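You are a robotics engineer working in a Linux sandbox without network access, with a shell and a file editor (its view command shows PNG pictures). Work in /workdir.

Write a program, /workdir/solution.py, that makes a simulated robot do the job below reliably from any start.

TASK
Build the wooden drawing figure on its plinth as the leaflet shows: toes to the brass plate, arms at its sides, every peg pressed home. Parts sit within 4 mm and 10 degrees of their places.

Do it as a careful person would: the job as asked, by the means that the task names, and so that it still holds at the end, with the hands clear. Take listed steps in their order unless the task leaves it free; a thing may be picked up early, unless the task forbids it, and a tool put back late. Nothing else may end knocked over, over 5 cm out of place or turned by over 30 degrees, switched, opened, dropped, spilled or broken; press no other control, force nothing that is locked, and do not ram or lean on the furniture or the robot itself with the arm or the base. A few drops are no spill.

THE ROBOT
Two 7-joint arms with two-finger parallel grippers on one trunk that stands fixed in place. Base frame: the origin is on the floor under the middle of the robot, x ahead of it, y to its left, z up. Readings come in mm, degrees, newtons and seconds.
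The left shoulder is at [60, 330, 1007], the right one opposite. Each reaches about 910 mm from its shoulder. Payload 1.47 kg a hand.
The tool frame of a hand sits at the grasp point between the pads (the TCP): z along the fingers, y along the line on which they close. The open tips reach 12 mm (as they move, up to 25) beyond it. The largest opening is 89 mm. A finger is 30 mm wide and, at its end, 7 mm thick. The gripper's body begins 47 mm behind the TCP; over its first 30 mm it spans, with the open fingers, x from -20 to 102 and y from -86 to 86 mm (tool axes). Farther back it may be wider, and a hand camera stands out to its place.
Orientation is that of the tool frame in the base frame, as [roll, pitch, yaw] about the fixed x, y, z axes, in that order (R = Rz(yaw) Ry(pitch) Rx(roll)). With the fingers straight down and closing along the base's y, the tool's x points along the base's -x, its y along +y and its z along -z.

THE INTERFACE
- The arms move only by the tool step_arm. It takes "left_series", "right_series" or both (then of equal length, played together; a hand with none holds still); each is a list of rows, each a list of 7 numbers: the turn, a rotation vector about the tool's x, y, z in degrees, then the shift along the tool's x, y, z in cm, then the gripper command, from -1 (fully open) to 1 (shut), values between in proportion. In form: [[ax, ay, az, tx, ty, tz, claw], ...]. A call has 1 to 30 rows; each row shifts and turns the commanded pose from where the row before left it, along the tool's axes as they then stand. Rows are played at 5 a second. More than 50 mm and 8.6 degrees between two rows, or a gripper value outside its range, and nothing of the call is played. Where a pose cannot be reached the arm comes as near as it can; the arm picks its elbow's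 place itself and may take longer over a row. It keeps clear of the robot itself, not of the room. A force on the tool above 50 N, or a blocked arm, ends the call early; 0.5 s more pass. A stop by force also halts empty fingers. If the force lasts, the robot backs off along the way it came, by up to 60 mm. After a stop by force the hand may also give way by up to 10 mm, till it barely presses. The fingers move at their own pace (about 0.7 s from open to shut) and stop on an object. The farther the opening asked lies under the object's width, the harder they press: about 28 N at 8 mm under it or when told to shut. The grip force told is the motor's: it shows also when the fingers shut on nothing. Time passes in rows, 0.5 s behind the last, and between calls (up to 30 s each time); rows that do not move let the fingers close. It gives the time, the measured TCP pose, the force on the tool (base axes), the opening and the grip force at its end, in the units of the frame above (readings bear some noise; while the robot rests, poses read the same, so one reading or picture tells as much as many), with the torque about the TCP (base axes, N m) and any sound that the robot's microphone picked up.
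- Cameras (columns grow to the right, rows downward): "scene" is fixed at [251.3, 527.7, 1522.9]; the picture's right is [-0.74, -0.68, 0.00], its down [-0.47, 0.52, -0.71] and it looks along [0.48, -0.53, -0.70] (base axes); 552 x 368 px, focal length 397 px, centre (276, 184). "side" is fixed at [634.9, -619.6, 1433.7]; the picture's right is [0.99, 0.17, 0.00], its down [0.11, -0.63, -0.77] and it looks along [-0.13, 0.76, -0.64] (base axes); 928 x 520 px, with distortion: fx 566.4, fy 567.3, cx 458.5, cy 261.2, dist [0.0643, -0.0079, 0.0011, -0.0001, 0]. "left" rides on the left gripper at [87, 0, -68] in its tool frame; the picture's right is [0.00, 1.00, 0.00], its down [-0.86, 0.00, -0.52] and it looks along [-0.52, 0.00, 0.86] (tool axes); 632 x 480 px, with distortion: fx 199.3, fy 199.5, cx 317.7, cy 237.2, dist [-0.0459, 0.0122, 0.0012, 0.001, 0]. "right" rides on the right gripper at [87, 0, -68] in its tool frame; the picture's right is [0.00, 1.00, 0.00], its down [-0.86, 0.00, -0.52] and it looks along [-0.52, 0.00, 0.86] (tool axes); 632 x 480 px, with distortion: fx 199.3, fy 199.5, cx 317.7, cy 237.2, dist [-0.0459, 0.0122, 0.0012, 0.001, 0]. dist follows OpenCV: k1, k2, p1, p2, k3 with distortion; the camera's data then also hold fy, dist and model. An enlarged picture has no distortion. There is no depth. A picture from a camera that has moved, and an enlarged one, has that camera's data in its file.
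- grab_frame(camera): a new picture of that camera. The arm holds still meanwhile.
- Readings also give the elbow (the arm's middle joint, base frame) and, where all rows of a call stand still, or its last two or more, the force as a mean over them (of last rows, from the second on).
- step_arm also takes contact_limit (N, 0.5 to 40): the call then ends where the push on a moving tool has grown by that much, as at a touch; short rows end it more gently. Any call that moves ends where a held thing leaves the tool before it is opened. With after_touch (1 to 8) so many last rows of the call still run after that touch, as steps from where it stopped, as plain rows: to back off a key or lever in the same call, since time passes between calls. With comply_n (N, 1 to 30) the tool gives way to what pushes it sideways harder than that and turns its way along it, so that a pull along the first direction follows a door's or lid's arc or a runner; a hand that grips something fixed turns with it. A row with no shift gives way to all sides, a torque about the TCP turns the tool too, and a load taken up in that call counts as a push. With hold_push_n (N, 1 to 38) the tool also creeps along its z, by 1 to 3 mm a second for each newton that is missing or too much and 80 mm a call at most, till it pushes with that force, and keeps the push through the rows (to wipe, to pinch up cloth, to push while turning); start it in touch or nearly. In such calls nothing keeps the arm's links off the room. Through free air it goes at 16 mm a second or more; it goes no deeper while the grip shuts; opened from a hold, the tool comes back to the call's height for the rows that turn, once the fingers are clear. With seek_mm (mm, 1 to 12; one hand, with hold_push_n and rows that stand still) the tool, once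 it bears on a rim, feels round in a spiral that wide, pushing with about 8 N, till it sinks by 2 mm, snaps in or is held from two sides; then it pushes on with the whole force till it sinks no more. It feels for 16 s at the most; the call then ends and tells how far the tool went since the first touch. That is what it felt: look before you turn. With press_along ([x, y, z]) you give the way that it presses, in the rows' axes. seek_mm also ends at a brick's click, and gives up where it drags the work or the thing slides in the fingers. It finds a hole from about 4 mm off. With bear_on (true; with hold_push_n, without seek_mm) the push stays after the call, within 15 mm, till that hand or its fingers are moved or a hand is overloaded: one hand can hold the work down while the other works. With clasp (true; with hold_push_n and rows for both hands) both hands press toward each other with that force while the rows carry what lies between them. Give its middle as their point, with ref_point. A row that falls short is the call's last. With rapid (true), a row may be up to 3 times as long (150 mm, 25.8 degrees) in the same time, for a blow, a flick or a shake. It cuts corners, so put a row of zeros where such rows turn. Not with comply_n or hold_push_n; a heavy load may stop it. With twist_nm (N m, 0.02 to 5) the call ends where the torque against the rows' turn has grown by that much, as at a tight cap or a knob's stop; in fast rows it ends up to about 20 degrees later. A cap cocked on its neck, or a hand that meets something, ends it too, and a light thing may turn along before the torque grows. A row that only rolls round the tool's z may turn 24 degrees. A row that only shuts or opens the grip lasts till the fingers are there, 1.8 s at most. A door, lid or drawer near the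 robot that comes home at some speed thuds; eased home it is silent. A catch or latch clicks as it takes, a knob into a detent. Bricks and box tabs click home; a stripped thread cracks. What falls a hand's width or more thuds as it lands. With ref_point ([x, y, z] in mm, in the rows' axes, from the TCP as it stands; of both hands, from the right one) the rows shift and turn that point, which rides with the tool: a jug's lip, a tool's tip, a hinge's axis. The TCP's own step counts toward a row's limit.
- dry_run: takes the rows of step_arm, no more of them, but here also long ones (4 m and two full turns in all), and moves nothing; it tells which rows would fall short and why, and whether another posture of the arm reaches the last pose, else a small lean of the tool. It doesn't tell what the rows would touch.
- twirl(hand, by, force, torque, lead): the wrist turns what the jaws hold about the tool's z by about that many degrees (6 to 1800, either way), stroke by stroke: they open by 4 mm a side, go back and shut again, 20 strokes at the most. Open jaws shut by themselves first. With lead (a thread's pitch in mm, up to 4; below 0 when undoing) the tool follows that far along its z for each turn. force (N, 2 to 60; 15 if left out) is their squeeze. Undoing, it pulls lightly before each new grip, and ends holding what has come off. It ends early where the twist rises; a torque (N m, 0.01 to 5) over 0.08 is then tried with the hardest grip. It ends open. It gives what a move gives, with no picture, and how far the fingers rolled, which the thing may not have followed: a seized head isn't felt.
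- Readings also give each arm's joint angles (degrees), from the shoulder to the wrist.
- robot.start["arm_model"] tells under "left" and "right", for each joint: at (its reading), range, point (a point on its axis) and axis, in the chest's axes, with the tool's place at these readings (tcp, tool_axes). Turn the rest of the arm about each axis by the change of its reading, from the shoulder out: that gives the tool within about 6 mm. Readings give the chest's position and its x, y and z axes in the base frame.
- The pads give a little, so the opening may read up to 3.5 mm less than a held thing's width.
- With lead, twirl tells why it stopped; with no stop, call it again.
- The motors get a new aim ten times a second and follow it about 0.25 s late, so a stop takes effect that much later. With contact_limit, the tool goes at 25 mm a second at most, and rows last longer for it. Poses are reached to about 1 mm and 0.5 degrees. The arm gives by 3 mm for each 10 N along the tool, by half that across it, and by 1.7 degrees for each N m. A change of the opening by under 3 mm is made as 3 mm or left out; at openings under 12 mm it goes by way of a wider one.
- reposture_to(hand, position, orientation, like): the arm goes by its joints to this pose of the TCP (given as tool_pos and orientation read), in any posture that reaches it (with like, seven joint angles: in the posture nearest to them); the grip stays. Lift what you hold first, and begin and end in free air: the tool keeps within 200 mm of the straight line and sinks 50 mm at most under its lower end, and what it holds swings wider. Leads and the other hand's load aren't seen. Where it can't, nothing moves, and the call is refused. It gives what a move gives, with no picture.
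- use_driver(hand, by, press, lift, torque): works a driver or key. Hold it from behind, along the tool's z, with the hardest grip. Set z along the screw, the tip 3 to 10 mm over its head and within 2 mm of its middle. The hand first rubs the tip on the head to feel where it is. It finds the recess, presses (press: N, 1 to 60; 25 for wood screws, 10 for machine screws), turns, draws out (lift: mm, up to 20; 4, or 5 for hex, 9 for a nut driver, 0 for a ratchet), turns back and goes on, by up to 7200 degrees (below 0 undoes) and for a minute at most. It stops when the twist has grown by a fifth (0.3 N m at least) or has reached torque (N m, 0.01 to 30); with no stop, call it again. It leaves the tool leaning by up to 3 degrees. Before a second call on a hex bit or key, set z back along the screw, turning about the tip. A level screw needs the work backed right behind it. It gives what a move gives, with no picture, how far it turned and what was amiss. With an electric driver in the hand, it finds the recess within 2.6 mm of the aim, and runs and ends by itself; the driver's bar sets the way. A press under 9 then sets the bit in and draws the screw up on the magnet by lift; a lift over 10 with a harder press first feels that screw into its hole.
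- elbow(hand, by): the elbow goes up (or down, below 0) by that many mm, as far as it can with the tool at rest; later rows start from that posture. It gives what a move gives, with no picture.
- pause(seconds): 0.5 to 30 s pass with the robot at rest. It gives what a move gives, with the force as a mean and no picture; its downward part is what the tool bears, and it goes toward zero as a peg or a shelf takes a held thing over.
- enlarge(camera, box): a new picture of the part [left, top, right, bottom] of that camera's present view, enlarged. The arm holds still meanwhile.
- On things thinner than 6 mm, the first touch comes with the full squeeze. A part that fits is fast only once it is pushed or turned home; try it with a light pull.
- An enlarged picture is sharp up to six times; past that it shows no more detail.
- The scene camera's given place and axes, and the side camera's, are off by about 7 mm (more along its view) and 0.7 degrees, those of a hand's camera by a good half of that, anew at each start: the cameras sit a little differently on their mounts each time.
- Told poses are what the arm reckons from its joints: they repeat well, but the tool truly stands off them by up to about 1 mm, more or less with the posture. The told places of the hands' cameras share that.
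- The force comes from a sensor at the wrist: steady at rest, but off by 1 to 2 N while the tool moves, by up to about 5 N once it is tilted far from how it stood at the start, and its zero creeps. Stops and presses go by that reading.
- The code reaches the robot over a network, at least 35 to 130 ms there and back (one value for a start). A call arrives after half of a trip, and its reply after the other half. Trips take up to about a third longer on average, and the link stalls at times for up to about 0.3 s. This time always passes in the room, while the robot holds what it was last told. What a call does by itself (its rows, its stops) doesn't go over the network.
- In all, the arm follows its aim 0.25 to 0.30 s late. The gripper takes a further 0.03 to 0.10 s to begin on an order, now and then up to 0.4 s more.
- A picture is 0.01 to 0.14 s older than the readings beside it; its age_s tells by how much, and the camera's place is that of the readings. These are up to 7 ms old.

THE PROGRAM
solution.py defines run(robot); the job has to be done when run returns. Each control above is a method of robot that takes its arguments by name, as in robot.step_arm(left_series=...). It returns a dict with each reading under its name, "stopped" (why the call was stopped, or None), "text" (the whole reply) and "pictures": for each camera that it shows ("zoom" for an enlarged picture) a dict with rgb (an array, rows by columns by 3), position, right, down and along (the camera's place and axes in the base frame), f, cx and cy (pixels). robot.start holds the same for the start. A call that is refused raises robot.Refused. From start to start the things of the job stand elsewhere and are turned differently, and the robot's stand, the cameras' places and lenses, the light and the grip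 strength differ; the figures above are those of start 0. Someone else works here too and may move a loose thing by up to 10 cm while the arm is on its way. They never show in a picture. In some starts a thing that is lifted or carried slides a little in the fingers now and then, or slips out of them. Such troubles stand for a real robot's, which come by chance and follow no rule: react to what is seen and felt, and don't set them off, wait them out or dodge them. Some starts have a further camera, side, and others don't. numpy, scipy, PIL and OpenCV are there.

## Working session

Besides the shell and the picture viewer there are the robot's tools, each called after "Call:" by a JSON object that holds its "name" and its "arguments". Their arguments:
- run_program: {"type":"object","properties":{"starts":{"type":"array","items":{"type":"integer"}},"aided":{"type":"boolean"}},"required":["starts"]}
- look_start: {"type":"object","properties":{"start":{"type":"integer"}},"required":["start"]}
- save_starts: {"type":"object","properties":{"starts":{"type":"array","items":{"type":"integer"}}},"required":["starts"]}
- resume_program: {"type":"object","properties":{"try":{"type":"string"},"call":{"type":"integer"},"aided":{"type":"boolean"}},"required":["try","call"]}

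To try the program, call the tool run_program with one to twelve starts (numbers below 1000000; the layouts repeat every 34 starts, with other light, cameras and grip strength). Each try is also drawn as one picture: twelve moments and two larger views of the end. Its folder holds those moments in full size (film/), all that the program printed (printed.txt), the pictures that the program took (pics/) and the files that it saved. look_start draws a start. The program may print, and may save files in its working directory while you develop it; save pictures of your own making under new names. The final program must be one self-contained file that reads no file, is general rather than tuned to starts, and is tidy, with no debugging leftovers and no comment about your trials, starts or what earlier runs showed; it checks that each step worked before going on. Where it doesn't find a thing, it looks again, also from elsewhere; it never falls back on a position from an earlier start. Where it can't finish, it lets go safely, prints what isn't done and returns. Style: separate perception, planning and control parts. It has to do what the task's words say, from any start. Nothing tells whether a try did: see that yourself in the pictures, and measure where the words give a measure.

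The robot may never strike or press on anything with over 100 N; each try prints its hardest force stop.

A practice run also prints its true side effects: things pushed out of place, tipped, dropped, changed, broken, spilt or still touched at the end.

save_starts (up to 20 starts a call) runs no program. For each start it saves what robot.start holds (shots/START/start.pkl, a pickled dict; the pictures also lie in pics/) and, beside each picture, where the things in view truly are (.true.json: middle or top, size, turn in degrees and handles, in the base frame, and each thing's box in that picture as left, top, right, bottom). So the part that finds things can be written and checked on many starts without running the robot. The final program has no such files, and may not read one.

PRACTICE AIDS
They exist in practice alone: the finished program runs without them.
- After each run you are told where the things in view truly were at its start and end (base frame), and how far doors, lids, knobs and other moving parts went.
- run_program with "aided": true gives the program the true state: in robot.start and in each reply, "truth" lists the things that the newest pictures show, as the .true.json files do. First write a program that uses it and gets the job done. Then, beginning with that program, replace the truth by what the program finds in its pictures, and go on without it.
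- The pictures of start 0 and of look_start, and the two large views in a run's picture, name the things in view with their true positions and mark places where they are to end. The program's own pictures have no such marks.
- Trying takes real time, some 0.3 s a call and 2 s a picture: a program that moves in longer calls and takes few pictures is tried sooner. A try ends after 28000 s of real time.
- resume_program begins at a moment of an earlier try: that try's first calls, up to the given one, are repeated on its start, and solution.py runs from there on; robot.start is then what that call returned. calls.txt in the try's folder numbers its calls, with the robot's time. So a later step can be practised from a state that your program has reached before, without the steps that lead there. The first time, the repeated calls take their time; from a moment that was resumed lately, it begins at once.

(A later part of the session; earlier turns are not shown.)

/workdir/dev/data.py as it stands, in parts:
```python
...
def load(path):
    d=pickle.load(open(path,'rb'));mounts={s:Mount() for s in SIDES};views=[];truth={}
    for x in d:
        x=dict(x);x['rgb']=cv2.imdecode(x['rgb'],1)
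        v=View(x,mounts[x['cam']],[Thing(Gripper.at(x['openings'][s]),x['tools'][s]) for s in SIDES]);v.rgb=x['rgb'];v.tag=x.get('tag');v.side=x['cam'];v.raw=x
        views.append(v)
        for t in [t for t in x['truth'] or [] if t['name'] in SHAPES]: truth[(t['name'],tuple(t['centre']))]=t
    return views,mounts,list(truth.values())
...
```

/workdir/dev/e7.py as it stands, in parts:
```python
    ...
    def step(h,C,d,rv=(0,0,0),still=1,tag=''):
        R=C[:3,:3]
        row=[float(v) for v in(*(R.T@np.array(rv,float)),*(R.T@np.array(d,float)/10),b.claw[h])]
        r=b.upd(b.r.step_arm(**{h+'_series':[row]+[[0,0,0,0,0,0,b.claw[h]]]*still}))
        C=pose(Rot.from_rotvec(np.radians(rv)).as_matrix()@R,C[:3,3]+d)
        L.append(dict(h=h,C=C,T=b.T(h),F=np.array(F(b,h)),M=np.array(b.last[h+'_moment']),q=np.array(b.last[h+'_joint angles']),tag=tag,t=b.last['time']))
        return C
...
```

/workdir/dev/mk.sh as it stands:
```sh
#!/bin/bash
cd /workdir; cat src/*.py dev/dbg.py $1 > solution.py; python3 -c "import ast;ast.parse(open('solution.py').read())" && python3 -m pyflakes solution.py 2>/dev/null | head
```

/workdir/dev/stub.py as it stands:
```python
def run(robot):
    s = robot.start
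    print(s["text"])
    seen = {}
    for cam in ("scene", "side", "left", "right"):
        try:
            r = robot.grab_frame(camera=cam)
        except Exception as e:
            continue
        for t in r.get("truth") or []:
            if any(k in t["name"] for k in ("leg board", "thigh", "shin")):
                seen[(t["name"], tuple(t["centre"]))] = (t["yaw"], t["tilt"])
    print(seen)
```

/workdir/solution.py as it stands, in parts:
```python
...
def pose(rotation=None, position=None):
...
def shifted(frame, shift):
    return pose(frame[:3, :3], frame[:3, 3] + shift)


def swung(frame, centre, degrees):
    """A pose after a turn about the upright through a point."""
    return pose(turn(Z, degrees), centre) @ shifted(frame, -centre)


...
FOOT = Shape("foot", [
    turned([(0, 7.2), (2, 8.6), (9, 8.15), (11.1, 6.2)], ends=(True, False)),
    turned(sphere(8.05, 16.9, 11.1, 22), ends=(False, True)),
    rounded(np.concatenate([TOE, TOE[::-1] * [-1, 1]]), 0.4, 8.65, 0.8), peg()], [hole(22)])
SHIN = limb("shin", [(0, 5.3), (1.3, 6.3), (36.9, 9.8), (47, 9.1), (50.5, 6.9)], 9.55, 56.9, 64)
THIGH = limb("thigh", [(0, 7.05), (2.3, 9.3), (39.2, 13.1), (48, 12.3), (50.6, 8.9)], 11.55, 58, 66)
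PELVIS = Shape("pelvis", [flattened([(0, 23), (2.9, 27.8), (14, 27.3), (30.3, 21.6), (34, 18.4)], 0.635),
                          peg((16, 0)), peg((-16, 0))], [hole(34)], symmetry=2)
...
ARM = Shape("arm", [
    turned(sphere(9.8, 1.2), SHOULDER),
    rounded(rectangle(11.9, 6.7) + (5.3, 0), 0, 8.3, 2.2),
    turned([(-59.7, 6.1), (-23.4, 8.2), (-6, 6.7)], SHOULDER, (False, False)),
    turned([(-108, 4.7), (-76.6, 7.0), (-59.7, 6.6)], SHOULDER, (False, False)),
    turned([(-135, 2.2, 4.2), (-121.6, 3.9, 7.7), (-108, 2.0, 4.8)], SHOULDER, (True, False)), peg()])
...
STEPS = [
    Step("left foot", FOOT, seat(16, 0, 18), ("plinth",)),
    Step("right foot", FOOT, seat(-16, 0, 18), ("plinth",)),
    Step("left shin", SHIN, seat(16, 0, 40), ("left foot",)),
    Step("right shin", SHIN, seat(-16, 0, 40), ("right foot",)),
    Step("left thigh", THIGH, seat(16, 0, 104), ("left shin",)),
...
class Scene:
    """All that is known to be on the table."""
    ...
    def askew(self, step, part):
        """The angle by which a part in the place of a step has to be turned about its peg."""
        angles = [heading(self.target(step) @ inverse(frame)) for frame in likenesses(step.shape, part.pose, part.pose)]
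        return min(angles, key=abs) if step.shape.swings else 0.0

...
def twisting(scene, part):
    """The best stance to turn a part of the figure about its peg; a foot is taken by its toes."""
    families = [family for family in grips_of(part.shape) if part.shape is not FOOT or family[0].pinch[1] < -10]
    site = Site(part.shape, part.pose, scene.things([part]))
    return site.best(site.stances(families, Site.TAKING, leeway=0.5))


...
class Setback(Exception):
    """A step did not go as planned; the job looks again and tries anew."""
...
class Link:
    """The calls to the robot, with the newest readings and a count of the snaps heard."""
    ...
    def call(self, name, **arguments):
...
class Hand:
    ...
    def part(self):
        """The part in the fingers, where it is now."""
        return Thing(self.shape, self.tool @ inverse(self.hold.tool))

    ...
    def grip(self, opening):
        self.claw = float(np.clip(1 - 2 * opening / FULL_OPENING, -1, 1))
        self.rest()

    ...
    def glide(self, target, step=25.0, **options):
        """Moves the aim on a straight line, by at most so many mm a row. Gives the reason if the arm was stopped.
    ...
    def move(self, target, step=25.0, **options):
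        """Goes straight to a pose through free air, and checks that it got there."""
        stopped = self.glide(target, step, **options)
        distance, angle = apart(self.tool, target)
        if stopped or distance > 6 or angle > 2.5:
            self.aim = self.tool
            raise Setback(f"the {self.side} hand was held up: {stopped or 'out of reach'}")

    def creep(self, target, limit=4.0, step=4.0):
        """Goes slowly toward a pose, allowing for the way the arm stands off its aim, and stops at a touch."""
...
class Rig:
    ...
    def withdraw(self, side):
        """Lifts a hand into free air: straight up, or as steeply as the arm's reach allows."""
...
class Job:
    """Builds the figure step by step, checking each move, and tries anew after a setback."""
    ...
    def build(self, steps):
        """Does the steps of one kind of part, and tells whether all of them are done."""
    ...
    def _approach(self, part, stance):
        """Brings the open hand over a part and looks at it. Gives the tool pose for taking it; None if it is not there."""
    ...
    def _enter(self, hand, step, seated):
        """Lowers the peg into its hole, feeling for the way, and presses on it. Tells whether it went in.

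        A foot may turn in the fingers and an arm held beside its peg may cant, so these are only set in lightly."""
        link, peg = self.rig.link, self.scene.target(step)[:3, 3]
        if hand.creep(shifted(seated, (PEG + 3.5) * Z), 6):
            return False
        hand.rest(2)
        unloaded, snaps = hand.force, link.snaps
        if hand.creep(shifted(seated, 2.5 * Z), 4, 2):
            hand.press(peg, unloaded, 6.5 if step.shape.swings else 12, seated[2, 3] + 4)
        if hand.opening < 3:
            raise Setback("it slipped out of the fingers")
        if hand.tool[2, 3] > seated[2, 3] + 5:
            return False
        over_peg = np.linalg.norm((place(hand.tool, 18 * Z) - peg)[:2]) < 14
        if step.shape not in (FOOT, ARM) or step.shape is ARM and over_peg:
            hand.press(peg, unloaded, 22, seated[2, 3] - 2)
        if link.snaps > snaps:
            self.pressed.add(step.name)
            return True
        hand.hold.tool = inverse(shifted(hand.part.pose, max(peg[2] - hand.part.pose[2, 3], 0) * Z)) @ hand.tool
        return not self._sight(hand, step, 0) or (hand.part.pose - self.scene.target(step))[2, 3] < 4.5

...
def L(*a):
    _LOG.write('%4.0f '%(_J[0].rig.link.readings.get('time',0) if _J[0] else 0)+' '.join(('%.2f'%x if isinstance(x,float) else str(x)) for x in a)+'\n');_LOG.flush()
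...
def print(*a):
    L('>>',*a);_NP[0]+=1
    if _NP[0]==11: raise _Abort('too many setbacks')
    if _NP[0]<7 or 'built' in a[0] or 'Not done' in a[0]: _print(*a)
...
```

Call:
{"name": "run_program", "arguments": {"starts": [3020], "aided": true}}

```text
start 3020: the program ran to its end; ended at 225 s after 182 calls; force stops 0; side effects: none; picture: runs/066_start3020/film.png
truly, at the start (base frame, mm): figure plinth middle [543.0, 47.0, 749.0], turned 161.0 degrees; wooden pelvis middle [578.0, -106.0, 770.0], turned -91.0 degrees; wooden arm middle [644.0, -118.0, 840.0], turned 89.0 degrees; wooden arm middle [642.0, -177.0, 840.0], turned -91.0 degrees; wooden foot middle [597.0, 330.0, 749.0], turned -146.0 degrees; wooden shin middle [565.0, 270.0, 785.0], turned -90.0 degrees; wooden thigh middle [677.0, 281.0, 767.0], turned 78.0 degrees; wooden foot middle [463.0, 171.0, 749.0], turned 152.0 degrees; wooden shin middle [620.0, 190.0, 785.0], turned -90.0 degrees; wooden thigh middle [565.0, 190.0, 786.0], turned -90.0 degrees; waist ball middle [481.0, -95.0, 755.0], turned 164.0 degrees; wooden chest piece middle [621.0, -251.0, 763.0], turned -162.0 degrees; wooden neck middle [519.0, -145.0, 760.0], turned -91.0 degrees; wooden head middle [518.0, -200.0, 771.0], turned -91.0 degrees; leg board middle [565.0, 230.0, 748.0], turned -90.0 degrees; figure leaflet middle [782.0, 230.0, 873.0], turned -90.0 degrees
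truly, at the end (base frame, mm): figure plinth middle [543.0, 47.0, 749.0], turned 161.0 degrees; wooden pelvis middle [578.0, -106.0, 770.0], turned -91.0 degrees; wooden arm middle [644.0, -118.0, 840.0], turned 89.0 degrees; wooden arm middle [642.0, -177.0, 840.0], turned -91.0 degrees; wooden foot middle [597.0, 330.0, 749.0], turned -146.0 degrees; wooden shin middle [565.0, 270.0, 785.0], turned -90.0 degrees; wooden thigh middle [677.0, 281.0, 767.0], turned 78.0 degrees; wooden foot middle [463.0, 171.0, 749.0], turned 152.0 degrees; wooden shin middle [620.0, 190.0, 785.0], turned -90.0 degrees; wooden thigh middle [565.0, 190.0, 786.0], turned -90.0 degrees; waist ball middle [481.0, -95.0, 755.0], turned 164.0 degrees; wooden chest piece middle [621.0, -251.0, 763.0], turned -162.0 degrees; wooden neck middle [519.0, -145.0, 760.0], turned -91.0 degrees; wooden head middle [518.0, -200.0, 771.0], turned -91.0 degrees; leg board middle [565.0, 230.0, 748.0], turned -90.0 degrees; figure leaflet middle [782.0, 230.0, 873.0], turned -90.0 degrees
```

```bash
cd /workdir; cat src/*.py > solution.py; ls runs/066_start3020; cd runs/066_start3020; python3 -c "
import cv2,glob,numpy as np
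fs=sorted(glob.glob('leaf_*.png'));print(fs)
ims=[cv2.imread(f) for f in fs]
while len(ims)%4: ims.append(ims[0]*0)
rows=[np.hstack(ims[i:i+4]) for i in range(0,len(ims),4)]
cv2.imwrite('/tmp/o.png',cv2.resize(np.vstack(rows),None,fx=.7,fy=.7,interpolation=cv2.INTER_AREA))"
```

```text
calls.txt
dump.pkl
film
film.png
leaf_left_-150_190.png
leaf_left_-150_70.png
leaf_left_-50_190.png
leaf_left_-50_70.png
leaf_left_150_70.png
leaf_left_50_190.png
leaf_left_50_70.png
leaf_right_-150_70.png
leaf_right_-50_190.png
leaf_right_-50_70.png
leaf_right_150_190.png
leaf_right_150_70.png
leaf_right_50_190.png
leaf_right_50_70.png
log.txt
ov
pics
printed.txt
solution.py
['leaf_left_-150_190.png', 'leaf_left_-150_70.png', 'leaf_left_-50_190.png', 'leaf_left_-50_70.png', 'leaf_left_150_70.png', 'leaf_left_50_190.png', 'leaf_left_50_70.png', 'leaf_right_-150_70.png', 'leaf_right_-50_190.png', 'leaf_right_-50_70.png', 'leaf_right_150_190.png', 'leaf_right_150_70.png', 'leaf_right_50_190.png', 'leaf_right_50_70.png']
```

View /tmp/o.png

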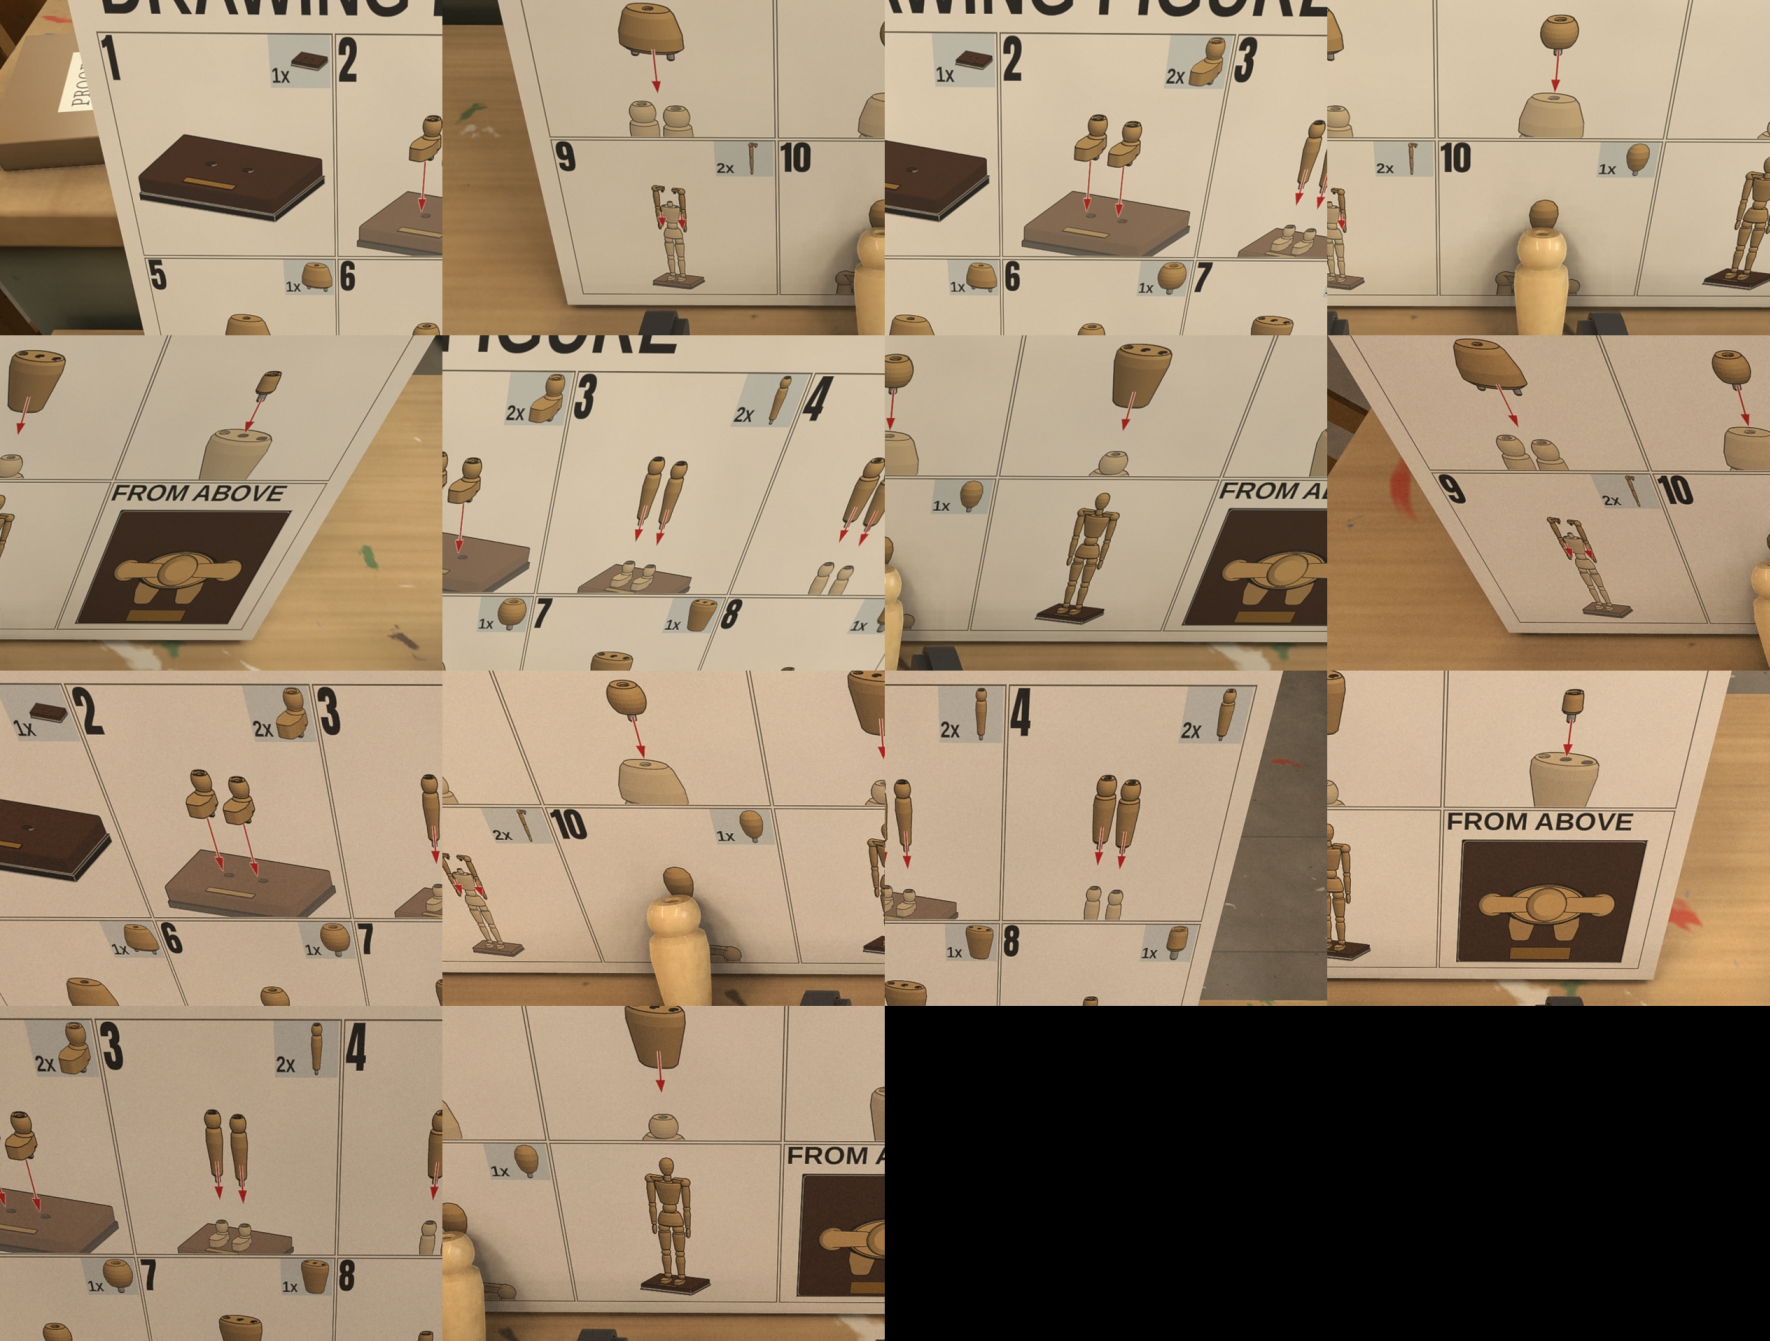

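```bash
cd /workdir; ls runs/063_start4011 runs/063_start4011/film; head -5 runs/063_start4011/calls.txt; grep -c snap runs/063_start4011/calls.txt; ls runs/063_start4011/pics | head; ls runs | wc -l; ls runs/*/log.txt | wc -l; python3 - <<'EOF'
import json,glob
f=sorted(glob.glob('/workdir/shots/*/pics/*scene*.true.json'))[0]
d=json.load(open(f))
for t in (d if isinstance(d,list) else d.get('things',d)): print(t)
EOF
```

```text
runs/063_start4011:
calls.txt
film
film.png
pics
printed.txt
solution.py

runs/063_start4011/film:
00_0s.png
01_47s.png
02_82s.png
03_156s.png
04_240s.png
05_332s.png
06_506s.png
07_657s.png
08_813s.png
09_1001s.png
10_1169s.png
11_1414s.png
1 2.2 s reposture_to
2 3.6 s reposture_to
3 4.9 s reposture_to
4 6.2 s reposture_to
5 7.5 s reposture_to
0
000_left.json
000_left.png
000_right.json
000_right.png
000_scene.json
000_scene.png
000_side.json
000_side.png
018_zoom.json
018_zoom.png
223
91
{'name': 'figure plinth', 'centre': [665.0, 15.0, 749.0], 'size': [122.0, 102.0, 18.0], 'yaw': -86.0, 'tilt': 0, 'foot_top_z': [740.0, 758.0], 'box': [260, 195, 320, 246]}
{'name': 'wooden pelvis', 'centre': [628.0, -139.0, 770.0], 'size': [55.0, 35.0, 42.0], 'yaw': -90.0, 'tilt': 0, 'foot_top_z': [749.0, 791.0], 'box': [330, 179, 347, 198]}
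{'name': 'wooden arm', 'centre': [694.0, -149.0, 840.0], 'size': [36.0, 19.0, 147.0], 'yaw': 90.0, 'tilt': 0, 'foot_top_z': [767.0, 914.0], 'box': [318, 131, 332, 178]}
{'name': 'wooden arm', 'centre': [695.0, -208.0, 840.0], 'size': [36.0, 19.0, 147.0], 'yaw': -90.0, 'tilt': 0, 'foot_top_z': [767.0, 914.0], 'box': [334, 121, 346, 164]}
{'name': 'wooden foot', 'centre': [556.0, 220.0, 764.0], 'size': [18.0, 38.0, 30.0], 'yaw': -90.0, 'tilt': 0, 'foot_top_z': [749.0, 779.0], 'box': [258, 286, 274, 304]}
{'name': 'wooden shin', 'centre': [518.0, 261.0, 749.0], 'size': [20.0, 20.0, 72.0], 'yaw': 146.0, 'tilt': 85, 'foot_top_z': [733.0, 764.0], 'box': [250, 312, 282, 335]}
{'name': 'wooden thigh', 'centre': [670.0, 220.0, 786.0], 'size': [26.0, 26.0, 74.0], 'yaw': -90.0, 'tilt': 0, 'foot_top_z': [749.0, 823.0], 'box': [222, 246, 234, 269]}
{'name': 'wooden foot', 'centre': [553.0, 82.0, 749.0], 'size': [18.0, 38.0, 30.0], 'yaw': 21.0, 'tilt': 94, 'foot_top_z': [737.0, 760.0], 'box': [299, 253, 314, 268]}
{'name': 'wooden shin', 'centre': [670.0, 140.0, 785.0], 'size': [20.0, 20.0, 72.0], 'yaw': -90.0, 'tilt': 0, 'foot_top_z': [749.0, 821.0], 'box': [249, 226, 258, 247]}
{'name': 'wooden thigh', 'centre': [679.0, 283.0, 752.0], 'size': [26.0, 26.0, 74.0], 'yaw': 53.0, 'tilt': 85, 'foot_top_z': [732.0, 771.0], 'box': [198, 271, 216, 299]}
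{'name': 'waist ball', 'centre': [601.0, -33.0, 751.0], 'size': [28.0, 28.0, 28.0], 'yaw': 106.0, 'tilt': 53, 'foot_top_z': [727.0, 776.0], 'box': [317, 216, 328, 227]}
{'name': 'wooden chest piece', 'centre': [629.0, -224.0, 784.0], 'size': [55.0, 33.0, 54.0], 'yaw': -90.0, 'tilt': 0, 'foot_top_z': [757.0, 811.0], 'box': [351, 156, 366, 179]}
{'name': 'wooden neck', 'centre': [571.0, -179.0, 760.0], 'size': [15.0, 15.0, 23.0], 'yaw': -90.0, 'tilt': 0, 'foot_top_z': [749.0, 772.0], 'box': [362, 189, 368, 196]}
{'name': 'wooden head', 'centre': [571.0, -234.0, 771.0], 'size': [28.0, 28.0, 45.0], 'yaw': -90.0, 'tilt': 0, 'foot_top_z': [749.0, 794.0], 'box': [372, 173, 383, 185]}
{'name': 'trunk board', 'centre': [629.0, -179.0, 821.0], 'size': [170.0, 170.0, 163.0], 'yaw': -90.0, 'tilt': 0, 'foot_top_z': [740.0, 903.0], 'box': [303, 127, 387, 222]}
```

```bash
cd /workdir; grep -n "def twisting" -A32 src/70_grips.py; grep -n "def askew" -A12 src/46_scene.py; grep -n "def likenesses" -A16 src/*.py; grep -n "STATE\|DONE" runs/058_start3020/log.txt; grep -n "def poking" -A22 src/70_grips.py
```

```text
390:def twisting(scene, part):
391-    """The best stance to turn a part of the figure about its peg; a foot is taken by its toes."""
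392-    families = [family for family in grips_of(part.shape) if part.shape is not FOOT or family[0].pinch[1] < -10]
393-    site = Site(part.shape, part.pose, scene.things([part]))
394-    return site.best(site.stances(families, Site.TAKING, leeway=0.5))
395-
396-
397-def poking(scene, part):
398-    """The best stance to press on the top of a part of the figure with the shut fingertips."""
399-    site = Site(part.shape, part.pose, scene.things([part]))
400-    stances = site.stances(pokes(top_of(part.shape) + 1.5 * Z), {0: 0}, exact=True, leeway=1.0)
401-    return site.best(stances)
402-
403-
404-def corrected(tool, change):
405-    """A tool pose that follows a part's change of place and heading, but hardly one of height and none of tilt."""
406-    pinch = place(tool, 18 * Z)
407-    shift = np.clip(place(change, pinch) - pinch, (-10, -10, -0.7), (10, 10, 0.7))
408-    rotation = from_rotvec(to_rotvec(change[:3, :3]) * Z) @ tool[:3, :3]
409-    return pose(rotation, pinch + shift - 18 * rotation[:, 2])
410-
411-
412-def in_the_open(relief, point, margin=55):
413-    return relief.headroom(np.r_[point[:2], TABLE + 1], margin) > 0
414-
415-
416-def laying(scene, side, grip, shape, near, tilts):
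417-    """A tool pose that lays a held part on a free spot, as flat as some tilts allow and with its top toward the robot."""
418-    relief, hold = Relief(scene.things()), inverse(grip.tool)
419-    part, hand = place(hold, shape.skin), Gripper.at(grip.width).points
420-
421-    def lowest(rotation):
422-        return min((part @ rotation[2]).min(), (hand @ rotation[2]).min() - 1.5)
140:    def askew(self, step, part):
141-        """The angle by which a part in the place of a step has to be turned about its peg."""
142-        angles = [heading(self.target(step) @ inverse(frame)) for frame in likenesses(step.shape, part.pose, part.pose)]
143-        return min(angles, key=abs) if step.shape.swings else 0.0
144-
145-    def missing(self):
146-        """The kinds of the parts that are neither built in nor seen, the largest first."""
147-        shapes = [step.shape for step in STEPS]
148-        for shape in [thing.shape for thing in self.things()] + self.held:
149-            if shape in shapes:
150-                shapes.remove(shape)
151-        return sorted(shapes, key=lambda shape: -shape.radius)
152-
src/44_search.py:188:def likenesses(shape, frame, near):
src/44_search.py-189-    """The poses in which a shape looks as it does in a given one; of a round shape's, the nearest to another pose."""
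src/44_search.py-190-    if shape.symmetry:
src/44_search.py-191-        return [frame @ pose(turn(Z, 360 * n / shape.symmetry)) for n in range(shape.symmetry)]
src/44_search.py-192-    return [pose(turn_onto(near[:3, 2], frame[:3, 2]) @ near[:3, :3], frame[:3, 3])]
src/44_search.py-193-
src/44_search.py-194-
src/44_search.py-195-def unlike(shape, a, b):
src/44_search.py-196-    """How far a shape's middle is shifted, and by what angle it is turned, between two poses."""
src/44_search.py-197-    return (np.linalg.norm(place(a, shape.middle) - place(b, shape.middle)),
src/44_search.py-198-            min(apart(like, b)[1] for like in likenesses(shape, a, b)))
src/44_search.py-199-
src/44_search.py-200-
src/44_search.py-201-def best_views(point, views, known, count):
src/44_search.py-202-    """The views that show a place largest, with nothing known in the way."""
src/44_search.py-203-    probes = point + 8 * np.array([X, -X, Y, -Y, Z])
src/44_search.py-204-    shares = [(view.shows(probes, 10) & ~hidden(probes, view.eye, known + view.grippers, 0)).mean() for view in views]
13: 204 STATE state_0203.pkl 203.7 right foot
21: 244 STATE state_0244.pkl 244.5 right foot
45: 338 DONE right foot
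46: 338 STATE state_0338.pkl 338.5 left foot
54: 391 STATE state_0391.pkl 391.4 left foot
79: 492 DONE left foot
80: 492 STATE state_0491.pkl 491.9 right shin
96: 573 DONE right shin
97: 573 STATE state_0573.pkl 573.1 left shin
113: 644 DONE left shin
114: 644 STATE state_0644.pkl 644.3 right thigh
130: 721 DONE right thigh
131: 721 STATE state_0720.pkl 720.8 left thigh
147: 810 DONE left thigh
148: 810 STATE state_0809.pkl 809.5 pelvis
171: 914 DONE pelvis
172: 914 STATE state_0914.pkl 914.5 waist ball
180: 968 STATE state_0967.pkl 967.7 waist ball
205:1088 DONE waist ball
206:1088 STATE state_1088.pkl 1088.2 chest
222:1164 DONE chest
223:1164 STATE state_1164.pkl 1164.2 neck
239:1238 DONE neck
240:1238 STATE state_1238.pkl 1238.3 right arm
264:1357 DONE right arm
265:1357 STATE state_1357.pkl 1357.0 left arm
278:1462 STATE state_1462.pkl 1462.1 left arm
302:1564 DONE left arm
303:1564 STATE state_1564.pkl 1564.2 head
320:1642 DONE head
397:def poking(scene, part):
398-    """The best stance to press on the top of a part of the figure with the shut fingertips."""
399-    site = Site(part.shape, part.pose, scene.things([part]))
400-    stances = site.stances(pokes(top_of(part.shape) + 1.5 * Z), {0: 0}, exact=True, leeway=1.0)
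401-    return site.best(stances)
402-
403-
404-def corrected(tool, change):
405-    """A tool pose that follows a part's change of place and heading, but hardly one of height and none of tilt."""
406-    pinch = place(tool, 18 * Z)
407-    shift = np.clip(place(change, pinch) - pinch, (-10, -10, -0.7), (10, 10, 0.7))
408-    rotation = from_rotvec(to_rotvec(change[:3, :3]) * Z) @ tool[:3, :3]
409-    return pose(rotation, pinch + shift - 18 * rotation[:, 2])
410-
411-
412-def in_the_open(relief, point, margin=55):
413-    return relief.headroom(np.r_[point[:2], TABLE + 1], margin) > 0
414-
415-
416-def laying(scene, side, grip, shape, near, tilts):
417-    """A tool pose that lays a held part on a free spot, as flat as some tilts allow and with its top toward the robot."""
418-    relief, hold = Relief(scene.things()), inverse(grip.tool)
419-    part, hand = place(hold, shape.skin), Gripper.at(grip.width).points
```

```bash
cd /workdir; cat > dev/thigh.py <<'EOF'
WANT=0
def _only(J):
    for sh in (FOOT,SHIN,THIGH,PELVIS):
        if not J.build([s for s in STEPS if s.shape is sh]): break
    _say(J)
Job.run=_only
def _all(J):
    return J.rig.link.call('grab_frame',camera='scene')['truth']
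_PY=[None]
_c2=Link.call;_T={}
def _call2(s,name,**k):
    r=_c2(s,name,**k)
    if _PY[0] is None: _PY[0]=[a for a in s.robot.start['truth'] if 'plinth' in a['name']][0]['yaw']
    for a in r.get('truth') or []: _T[(a['name'],round(a['centre'][0]/12),round(a['centre'][1]/12))]=dict(a,t=r.get('time'))
    return r
Link.call=_call2
def _rel(name,p):
    c=[a for a in _T.values() if name in a['name'] and np.linalg.norm(np.subtract(a['centre'],p))<12]
    a=max(c,key=lambda a:a['t'] or 0)
    return (a['yaw']-_PY[0]+180)%360-180
def _say(J):
    _all(J)
    print('REL',[(n,_rel(s.shape.name,J.scene.figure[n].middle)) for s in STEPS for n in [s.name] if n in J.scene.figure],'snaps',J.rig.link.snaps)
_ask=Scene.askew
def _ask2(sc,step,part):
    if step.shape is not THIGH: return _ask(sc,step,part)
    e=(WANT-_rel('thigh',part.middle)+180)%360-180;L('thigh off',e)
    return float(np.clip(e,-45,45)) if abs(e)<2.5 or abs(e)>6.5 else float(e)
Scene.askew=_ask2
_adv=Job.advance
def _adv2(J,step):
    J.ASKEW=2.5 if step.shape is THIGH else 6.0
    return _adv(J,step)
Job.advance=_adv2
EOF
dev/mk.sh dev/thigh.py; sed -i 's/step.shape not in (FOOT, ARM)/step.shape not in (FOOT, ARM, THIGH)/' solution.py; grep -c "(FOOT, ARM, THIGH)" solution.py
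```

```text
1
```

Call:
{"name": "run_program", "arguments": {"starts": [3020,3002,3004,3006], "aided": true}}

```text
start 3020: the program ran to its end; ended at 1172 s after 914 calls; force stops 0; side effects: none; picture: runs/067_start3020/film.png
truly, at the start (base frame, mm): figure plinth middle [543.0, 47.0, 749.0], turned 161.0 degrees; wooden pelvis middle [578.0, -106.0, 770.0], turned -91.0 degrees; wooden arm middle [644.0, -118.0, 840.0], turned 89.0 degrees; wooden arm middle [642.0, -177.0, 840.0], turned -91.0 degrees; wooden foot middle [597.0, 330.0, 749.0], turned -146.0 degrees; wooden shin middle [565.0, 270.0, 785.0], turned -90.0 degrees; wooden thigh middle [677.0, 281.0, 767.0], turned 78.0 degrees; wooden foot middle [463.0, 171.0, 749.0], turned 152.0 degrees; wooden shin middle [620.0, 190.0, 785.0], turned -90.0 degrees; wooden thigh middle [565.0, 190.0, 786.0], turned -90.0 degrees; waist ball middle [481.0, -95.0, 755.0], turned 164.0 degrees; wooden chest piece middle [621.0, -251.0, 763.0], turned -162.0 degrees; wooden neck middle [519.0, -145.0, 760.0], turned -91.0 degrees; wooden head middle [518.0, -200.0, 771.0], turned -91.0 degrees; leg board middle [565.0, 230.0, 748.0], turned -90.0 degrees; figure leaflet middle [782.0, 230.0, 873.0], turned -90.0 degrees
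truly, at the end (base frame, mm): figure plinth middle [547.0, 41.0, 749.0], turned 167.0 degrees; wooden pelvis middle [547.0, 41.0, 923.0], turned -13.0 degrees; wooden arm middle [643.0, -118.0, 840.0], turned 89.0 degrees; wooden arm middle [642.0, -177.0, 840.0], turned -91.0 degrees; wooden foot middle [533.0, 55.0, 765.0], turned 170.0 degrees; wooden shin middle [563.0, 37.0, 808.0], turned -104.0 degrees; wooden thigh middle [532.0, 45.0, 873.0], turned 160.0 degrees; wooden foot middle [565.0, 48.0, 765.0], turned 165.0 degrees; wooden shin middle [532.0, 45.0, 808.0], turned -43.0 degrees; wooden thigh middle [563.0, 37.0, 873.0], turned 167.0 degrees; waist ball middle [481.0, -95.0, 755.0], turned 164.0 degrees; wooden chest piece middle [621.0, -251.0, 763.0], turned -162.0 degrees; wooden neck middle [519.0, -145.0, 760.0], turned -91.0 degrees; wooden head middle [518.0, -200.0, 771.0], turned -91.0 degrees; leg board middle [565.0, 230.0, 748.0], turned -90.0 degrees; trunk board middle [577.0, -146.0, 821.0], turned -91.0 degrees
thigh: it stands askew and can't be taken
REL [('left foot', 9.0), ('right foot', 4.0), ('left shin', 156.0), ('right shin', 90.0), ('left thigh', -1.0), ('right thigh', 0.0), ('pelvis', -174.0)] snaps 6

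start 3002: the program ran to its end; ended at 1284 s after 924 calls; force stops 0; side effects: none; picture: runs/067_start3002/film.png
truly, at the start (base frame, mm): figure plinth middle [646.0, -21.0, 749.0], turned -122.0 degrees; wooden pelvis middle [615.0, -160.0, 770.0], turned -90.0 degrees; wooden arm middle [681.0, -170.0, 840.0], turned 90.0 degrees; wooden arm middle [681.0, -230.0, 840.0], turned -90.0 degrees; wooden foot middle [556.0, 220.0, 764.0], turned -90.0 degrees; wooden shin middle [515.0, 262.0, 749.0], turned 130.0 degrees; wooden thigh middle [670.0, 220.0, 786.0], turned -90.0 degrees; wooden foot middle [556.0, 140.0, 764.0], turned -90.0 degrees; wooden shin middle [531.0, 82.0, 749.0], turned -142.0 degrees; wooden thigh middle [615.0, 140.0, 786.0], turned -90.0 degrees; waist ball middle [557.0, -145.0, 763.0], turned -90.0 degrees; wooden chest piece middle [650.0, -307.0, 756.0], turned -83.0 degrees; wooden neck middle [557.0, -200.0, 760.0], turned -90.0 degrees; wooden head middle [557.0, -255.0, 771.0], turned -90.0 degrees; trunk board middle [615.0, -200.0, 821.0], turned -90.0 degrees; leg board middle [615.0, 180.0, 748.0], turned -90.0 degrees
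truly, at the end (base frame, mm): figure plinth middle [645.0, -6.0, 749.0], turned -132.0 degrees; wooden pelvis middle [615.0, -160.0, 770.0], turned -90.0 degrees; wooden arm middle [681.0, -170.0, 840.0], turned 90.0 degrees; wooden arm middle [681.0, -230.0, 840.0], turned -90.0 degrees; wooden foot middle [647.0, 13.0, 765.0], turned -132.0 degrees; wooden shin middle [655.0, 6.0, 808.0], turned -118.0 degrees; wooden thigh middle [634.0, -18.0, 874.0], turned -116.0 degrees; wooden foot middle [626.0, -11.0, 765.0], turned -132.0 degrees; wooden shin middle [634.0, -18.0, 808.0], turned -179.0 degrees; wooden thigh middle [655.0, 6.0, 873.0], turned -141.0 degrees; waist ball middle [557.0, -145.0, 763.0], turned -90.0 degrees; wooden chest piece middle [650.0, -307.0, 756.0], turned -83.0 degrees; wooden neck middle [557.0, -200.0, 760.0], turned -90.0 degrees; wooden head middle [557.0, -255.0, 771.0], turned -90.0 degrees; trunk board middle [615.0, -200.0, 821.0], turned -90.0 degrees; leg board middle [615.0, 180.0, 748.0], turned -90.0 degrees
thigh: it does not stand in its place
REL [('left foot', -3.0), ('right foot', -3.0), ('left shin', -57.0), ('right shin', 4.0), ('left thigh', -4.0), ('right thigh', -19.0)] snaps 5

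start 3004: the program ran to its end; ended at 1483 s after 1129 calls; force stops 0; side effects: none; picture: runs/067_start3004/film.png
truly, at the start (base frame, mm): figure plinth middle [693.0, 40.0, 749.0], turned -159.0 degrees; wooden pelvis middle [715.0, -110.0, 770.0], turned -90.0 degrees; wooden arm middle [781.0, -120.0, 840.0], turned 90.0 degrees; wooden arm middle [781.0, -180.0, 840.0], turned -90.0 degrees; wooden foot middle [634.0, 346.0, 749.0], turned 52.0 degrees; wooden shin middle [698.0, 279.0, 785.0], turned -85.0 degrees; wooden thigh middle [753.0, 285.0, 786.0], turned -85.0 degrees; wooden foot middle [604.0, 206.0, 749.0], turned -42.0 degrees; wooden shin middle [634.0, 136.0, 749.0], turned -64.0 degrees; wooden thigh middle [594.0, 294.0, 752.0], turned 164.0 degrees; waist ball middle [657.0, -95.0, 763.0], turned -90.0 degrees; wooden chest piece middle [802.0, -264.0, 755.0], turned -105.0 degrees; wooden neck middle [615.0, -166.0, 747.0], turned -99.0 degrees; wooden head middle [657.0, -205.0, 771.0], turned -90.0 degrees; trunk board middle [715.0, -150.0, 821.0], turned -90.0 degrees
truly, at the end (base frame, mm): figure plinth middle [713.0, 34.0, 749.0], turned -144.0 degrees; wooden pelvis middle [713.0, 35.0, 923.0], turned -143.0 degrees; wooden arm middle [781.0, -120.0, 840.0], turned 90.0 degrees; wooden arm middle [781.0, -180.0, 840.0], turned -90.0 degrees; wooden foot middle [719.0, 52.0, 765.0], turned -142.0 degrees; wooden shin middle [726.0, 44.0, 808.0], turned -84.0 degrees; wooden thigh middle [726.0, 44.0, 873.0], turned -144.0 degrees; wooden foot middle [694.0, 34.0, 765.0], turned -145.0 degrees; wooden shin middle [700.0, 25.0, 808.0], turned 143.0 degrees; wooden thigh middle [700.0,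 25.0, 873.0], turned -159.0 degrees; waist ball middle [657.0, -95.0, 763.0], turned -90.0 degrees; wooden chest piece middle [802.0, -264.0, 755.0], turned -104.0 degrees; wooden neck middle [615.0, -166.0, 747.0], turned -99.0 degrees; wooden head middle [657.0, -205.0, 771.0], turned -90.0 degrees; leg board middle [702.0, 240.0, 748.0], turned -85.0 degrees; trunk board middle [715.0, -150.0, 821.0], turned -90.0 degrees
thigh: it does not stand in its place
thigh: it does not stand in its place
thigh: it does not stand in its place
REL [('left foot', 9.0), ('right foot', 12.0), ('left shin', -58.0), ('right shin', 65.0), ('left thigh', 0.0), ('right thigh', 15.0), ('pelvis', 16.0)] snaps 6

start 3006: the program ran to its end; ended at 1230 s after 948 calls; force stops 0; side effects: none; picture: runs/067_start3006/film.png
truly, at the start (base frame, mm): figure plinth middle [609.0, -38.0, 749.0], turned -165.0 degrees; wooden pelvis middle [625.0, -173.0, 770.0], turned -86.0 degrees; wooden arm middle [691.0, -178.0, 840.0], turned 94.0 degrees; wooden arm middle [696.0, -237.0, 840.0], turned -86.0 degrees; wooden foot middle [551.0, 227.0, 764.0], turned -94.0 degrees; wooden shin middle [610.0, 223.0, 785.0], turned -94.0 degrees; wooden thigh middle [665.0, 220.0, 786.0], turned -94.0 degrees; wooden foot middle [546.0, 147.0, 764.0], turned -94.0 degrees; wooden shin middle [660.0, 140.0, 785.0], turned -94.0 degrees; wooden thigh middle [605.0, 143.0, 786.0], turned -94.0 degrees; waist ball middle [566.0, -162.0, 763.0], turned -86.0 degrees; wooden chest piece middle [631.0, -257.0, 784.0], turned -86.0 degrees; wooden neck middle [570.0, -217.0, 760.0], turned -86.0 degrees; wooden head middle [574.0, -272.0, 771.0], turned -86.0 degrees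; leg board middle [607.0, 183.0, 748.0], turned -94.0 degrees; figure leaflet middle [832.0, 180.0, 873.0], turned -90.0 degrees
truly, at the end (base frame, mm): figure plinth middle [618.0, -25.0, 749.0], turned -177.0 degrees; wooden pelvis middle [625.0, -173.0, 770.0], turned -86.0 degrees; wooden arm middle [691.0, -178.0, 840.0], turned 94.0 degrees; wooden arm middle [696.0, -237.0, 840.0], turned -86.0 degrees; wooden foot middle [633.0, -14.0, 765.0], turned -173.0 degrees; wooden shin middle [634.0, -24.0, 808.0], turned -132.0 degrees; wooden thigh middle [602.0, -26.0, 874.0], turned 100.0 degrees; wooden foot middle [602.0, -15.0, 765.0], turned -176.0 degrees; wooden shin middle [602.0, -26.0, 808.0], turned -58.0 degrees; wooden thigh middle [634.0, -24.0, 873.0], turned -177.0 degrees; waist ball middle [566.0, -162.0, 763.0], turned -86.0 degrees; wooden chest piece middle [631.0, -257.0, 784.0], turned -86.0 degrees; wooden neck middle [570.0, -217.0, 760.0], turned -86.0 degrees; wooden head middle [574.0, -272.0, 771.0], turned -86.0 degrees; trunk board middle [628.0, -212.0, 821.0], turned -86.0 degrees; leg board middle [607.0, 183.0, 748.0], turned -94.0 degrees
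thigh: it does not stand in its place
thigh: it does not stand in its place
REL [('left foot', -5.0), ('right foot', -3.0), ('left shin', 112.0), ('right shin', 38.0), ('left thigh', 4.0), ('right thigh', -7.0)] snaps 5
```

```bash
cd /workdir; cat > dev/thigh.py <<'EOF'
def _only(J):
    J.TRIES=30
    for sh in (FOOT,SHIN,THIGH,PELVIS):
        if not J.build([s for s in STEPS if s.shape is sh]): break
    _say(J)
Job.run=_only
def _all(J):
    return J.rig.link.call('grab_frame',camera='scene')['truth']
_PY=[None]
_c2=Link.call;_T={}
def _call2(s,name,**k):
    r=_c2(s,name,**k)
    if _PY[0] is None: _PY[0]=[a for a in s.robot.start['truth'] if 'plinth' in a['name']][0]['yaw'];_PY.append(_PY[0])
    for a in r.get('truth') or []:
        _T[(a['name'],round(a['centre'][0]/12),round(a['centre'][1]/12))]=dict(a,t=r.get('time'))
        if 'plinth' in a['name']: _PY[0]=a['yaw']
    return r
Link.call=_call2
def _rel(name,p):
    c=[a for a in _T.values() if name in a['name'] and np.linalg.norm(np.subtract(a['centre'],p))<12]
    a=max(c,key=lambda a:a['t'] or 0)
    return (a['yaw']-_PY[0]+180)%360-180
def _say(J):
    _all(J)
    print('REL',[(n,_rel(s.shape.name,J.scene.figure[n].middle)) for s in STEPS for n in [s.name] if n in J.scene.figure],'snaps',J.rig.link.snaps)
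_ask=Scene.askew
def _ask2(sc,step,part):
    if step.shape is not THIGH: return _ask(sc,step,part)
    want=180*((step.name=='left thigh')==(_PY[1] in (161,-122)))
    e=(want-_rel('thigh',part.middle)+180)%360-180;L('thigh off',e)
    m=12 if 'left thigh' in sc.figure and 'right thigh' in sc.figure else 45
    return float(np.clip(e,-m,m))
Scene.askew=_ask2
_adv=Job.advance
def _adv2(J,step):
    J.ASKEW=2.5 if step.shape is THIGH else 6.0
    return _adv(J,step)
Job.advance=_adv2
def _str(J,step):
    part=J.scene.figure[step.name]
    if step.shape is not THIGH: return _str0(J,step)
    _all(J)
    stance=twisting(J.scene,part)
    tool=None if stance is None else J._approach(part,stance)
    if tool is None: raise Setback("can't be taken")
    hand,peg=J.hands[stance.side],part.pose[:3,3]
    hand.move(shifted(tool,(hand.aim[2,3]-tool[2,3])*Z));hand.creep(tool,5);base=hand.aim
    for n in range(20):
        a=J.scene.askew(step,part)
        if abs(a)<2.5: break
        a=float(np.clip(a,-14,14))
        hand.glide(swung(base,peg,-a/2),2,contact_limit=4);hand.grip(0)
        hand.glide(swung(base,peg,a/2),2,contact_limit=8);hand.grip(stance.opening)
        J.rig.link.call('grab_frame',camera=hand.side)
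    hand.glide(base,2)
    J.rig.withdraw(hand.side)
_str0=Job.straighten
Job.straighten=_str
EOF
dev/mk.sh dev/thigh.py; sed -i 's/step.shape not in (FOOT, ARM)/step.shape not in (FOOT, ARM, THIGH)/' solution.py; grep -c "(FOOT, ARM, THIGH)" solution.py; grep -n "thigh off\|press\|heard\|creep" runs/067_start3004/log.txt | tail -50 | cut -c1-170
```

```text
1
144: 775 creep left [ 0.6 -0.1 -0.4] F [-0.3  0.  -0.1] 
148: 782 creep left [-0.4  0.  -0.4] F [0.2 0.6 0.2] 
151: 799 creep left [-0.4  0.2  0.5] F [ 0.4 -0.1 -0.1] 
152: 802 creep left [-0.2 -0.1 -0.1] F [-0.3  0.1 -0.1] 
156: 805 thigh off -60.00
158: 805 thigh off -60.00
160: 811 thigh off -60.00
161: 817 creep left [-0.1 -0.  -0.3] F [ 0.2 -0.1  0.1] 
165: 824 thigh off -15.00
167: 824 thigh off -15.00
169: 837 thigh off -15.00
170: 843 creep left [ 0.4 -0.3 -0.1] F [-0.5  0.3 -0.1] 
174: 849 thigh off 0.00
176: 849 thigh off 0.00
179: 863 creep left [-0.7  0.2 -0.4] F [ 0.1 -0.1  0.4] 
180: 868    ! step_arm heard: snap 
181: 870 press 18 4.2:4 4.2:9 4.1:14 2.8:18* 3.0:3 lat 0.7 off [0.4 0.2]
186: 888 creep left [-0.2  0.3  0.6] F [-0.2  0.2  0.3] 
193: 909 creep right [ 0.2  0.9 -0.1] F [ 0.  -0.1 -0.1] 
198: 924 creep right [-0.1 -0.  -1.1] F [-0.1 -0.2  0.3] 
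201: 938 creep right [ 0.2  0.5 -0.2] F [ 0.1 -0.1  0. ] 
202: 940 creep right [0.2 0.1 0.3] F [-0.2  0.7 -0.1] 
206: 944 thigh off 148.00
208: 944 thigh off 148.00
210: 958 thigh off 148.00
211: 964 creep right [-0.8  0.8 -0.1] F [0.2 0.  0.1] 
221:1067 thigh off 90.00
223:1067 thigh off 90.00
225:1085 thigh off 90.00
226:1092 creep right [0.3 0.3 0.1] F [-0.1 -0.1 -0.1] 
236:1197 thigh off 45.00
238:1197 thigh off 45.00
240:1213 thigh off 45.00
241:1220 creep right [0.1 0.9 0.8] F [-0.2  0.   0.1] 
251:1316 thigh off -12.00
253:1316 thigh off -12.00
255:1333 thigh off -12.00
256:1340 creep right [ 0.3 -0.9  0.4] F [ 0.1  0.  -0.1] 
260:1345 thigh off 0.00
262:1345 thigh off 0.00
265:1369 creep left [0. 1. 0.] F [-0.2  0.4 -0.3] 
266:1375    ! step_arm heard: snap 
267:1377 press 17 3.9:1 3.9:2 3.7:7 3.6:11 3.5:14 2.4:17* 2.5:0 lat 0.6 off [-0.6  0.8]
272:1396 creep left [1.1 0.4 0.1] F [0.1 0.3 0. ] 
276:1411 creep left [ 0.1 -0.1 -0.5] F [-0.9 -0.7 -0.1] 
279:1438 creep left [ 0.1 -0.6 -0.1] F [ 0.1  0.3 -0.2] 
280:1441 creep left [-0.   0.4 -0.1] F [ 0.  -0.3  0.3] 
281:1450 press 19 2.2:0 2.0:3 2.0:7 2.0:11 2.0:15 1.9:18 -1.7:19 -1.6:3 lat 0.5 off [-0.2  0.6]
288:1469 creep left [ 0.7 -0.5  0.5] F [-0.2  0.   0.1] 
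289:1481 press 32 3.5:1 3.5:3 3.4:6 3.3:10 3.4:14 3.3:18 3.2:21 3.2:25 3.2:28 3.3:32 3.6:1 lat 0.9 off [-0.2  0.1]
```

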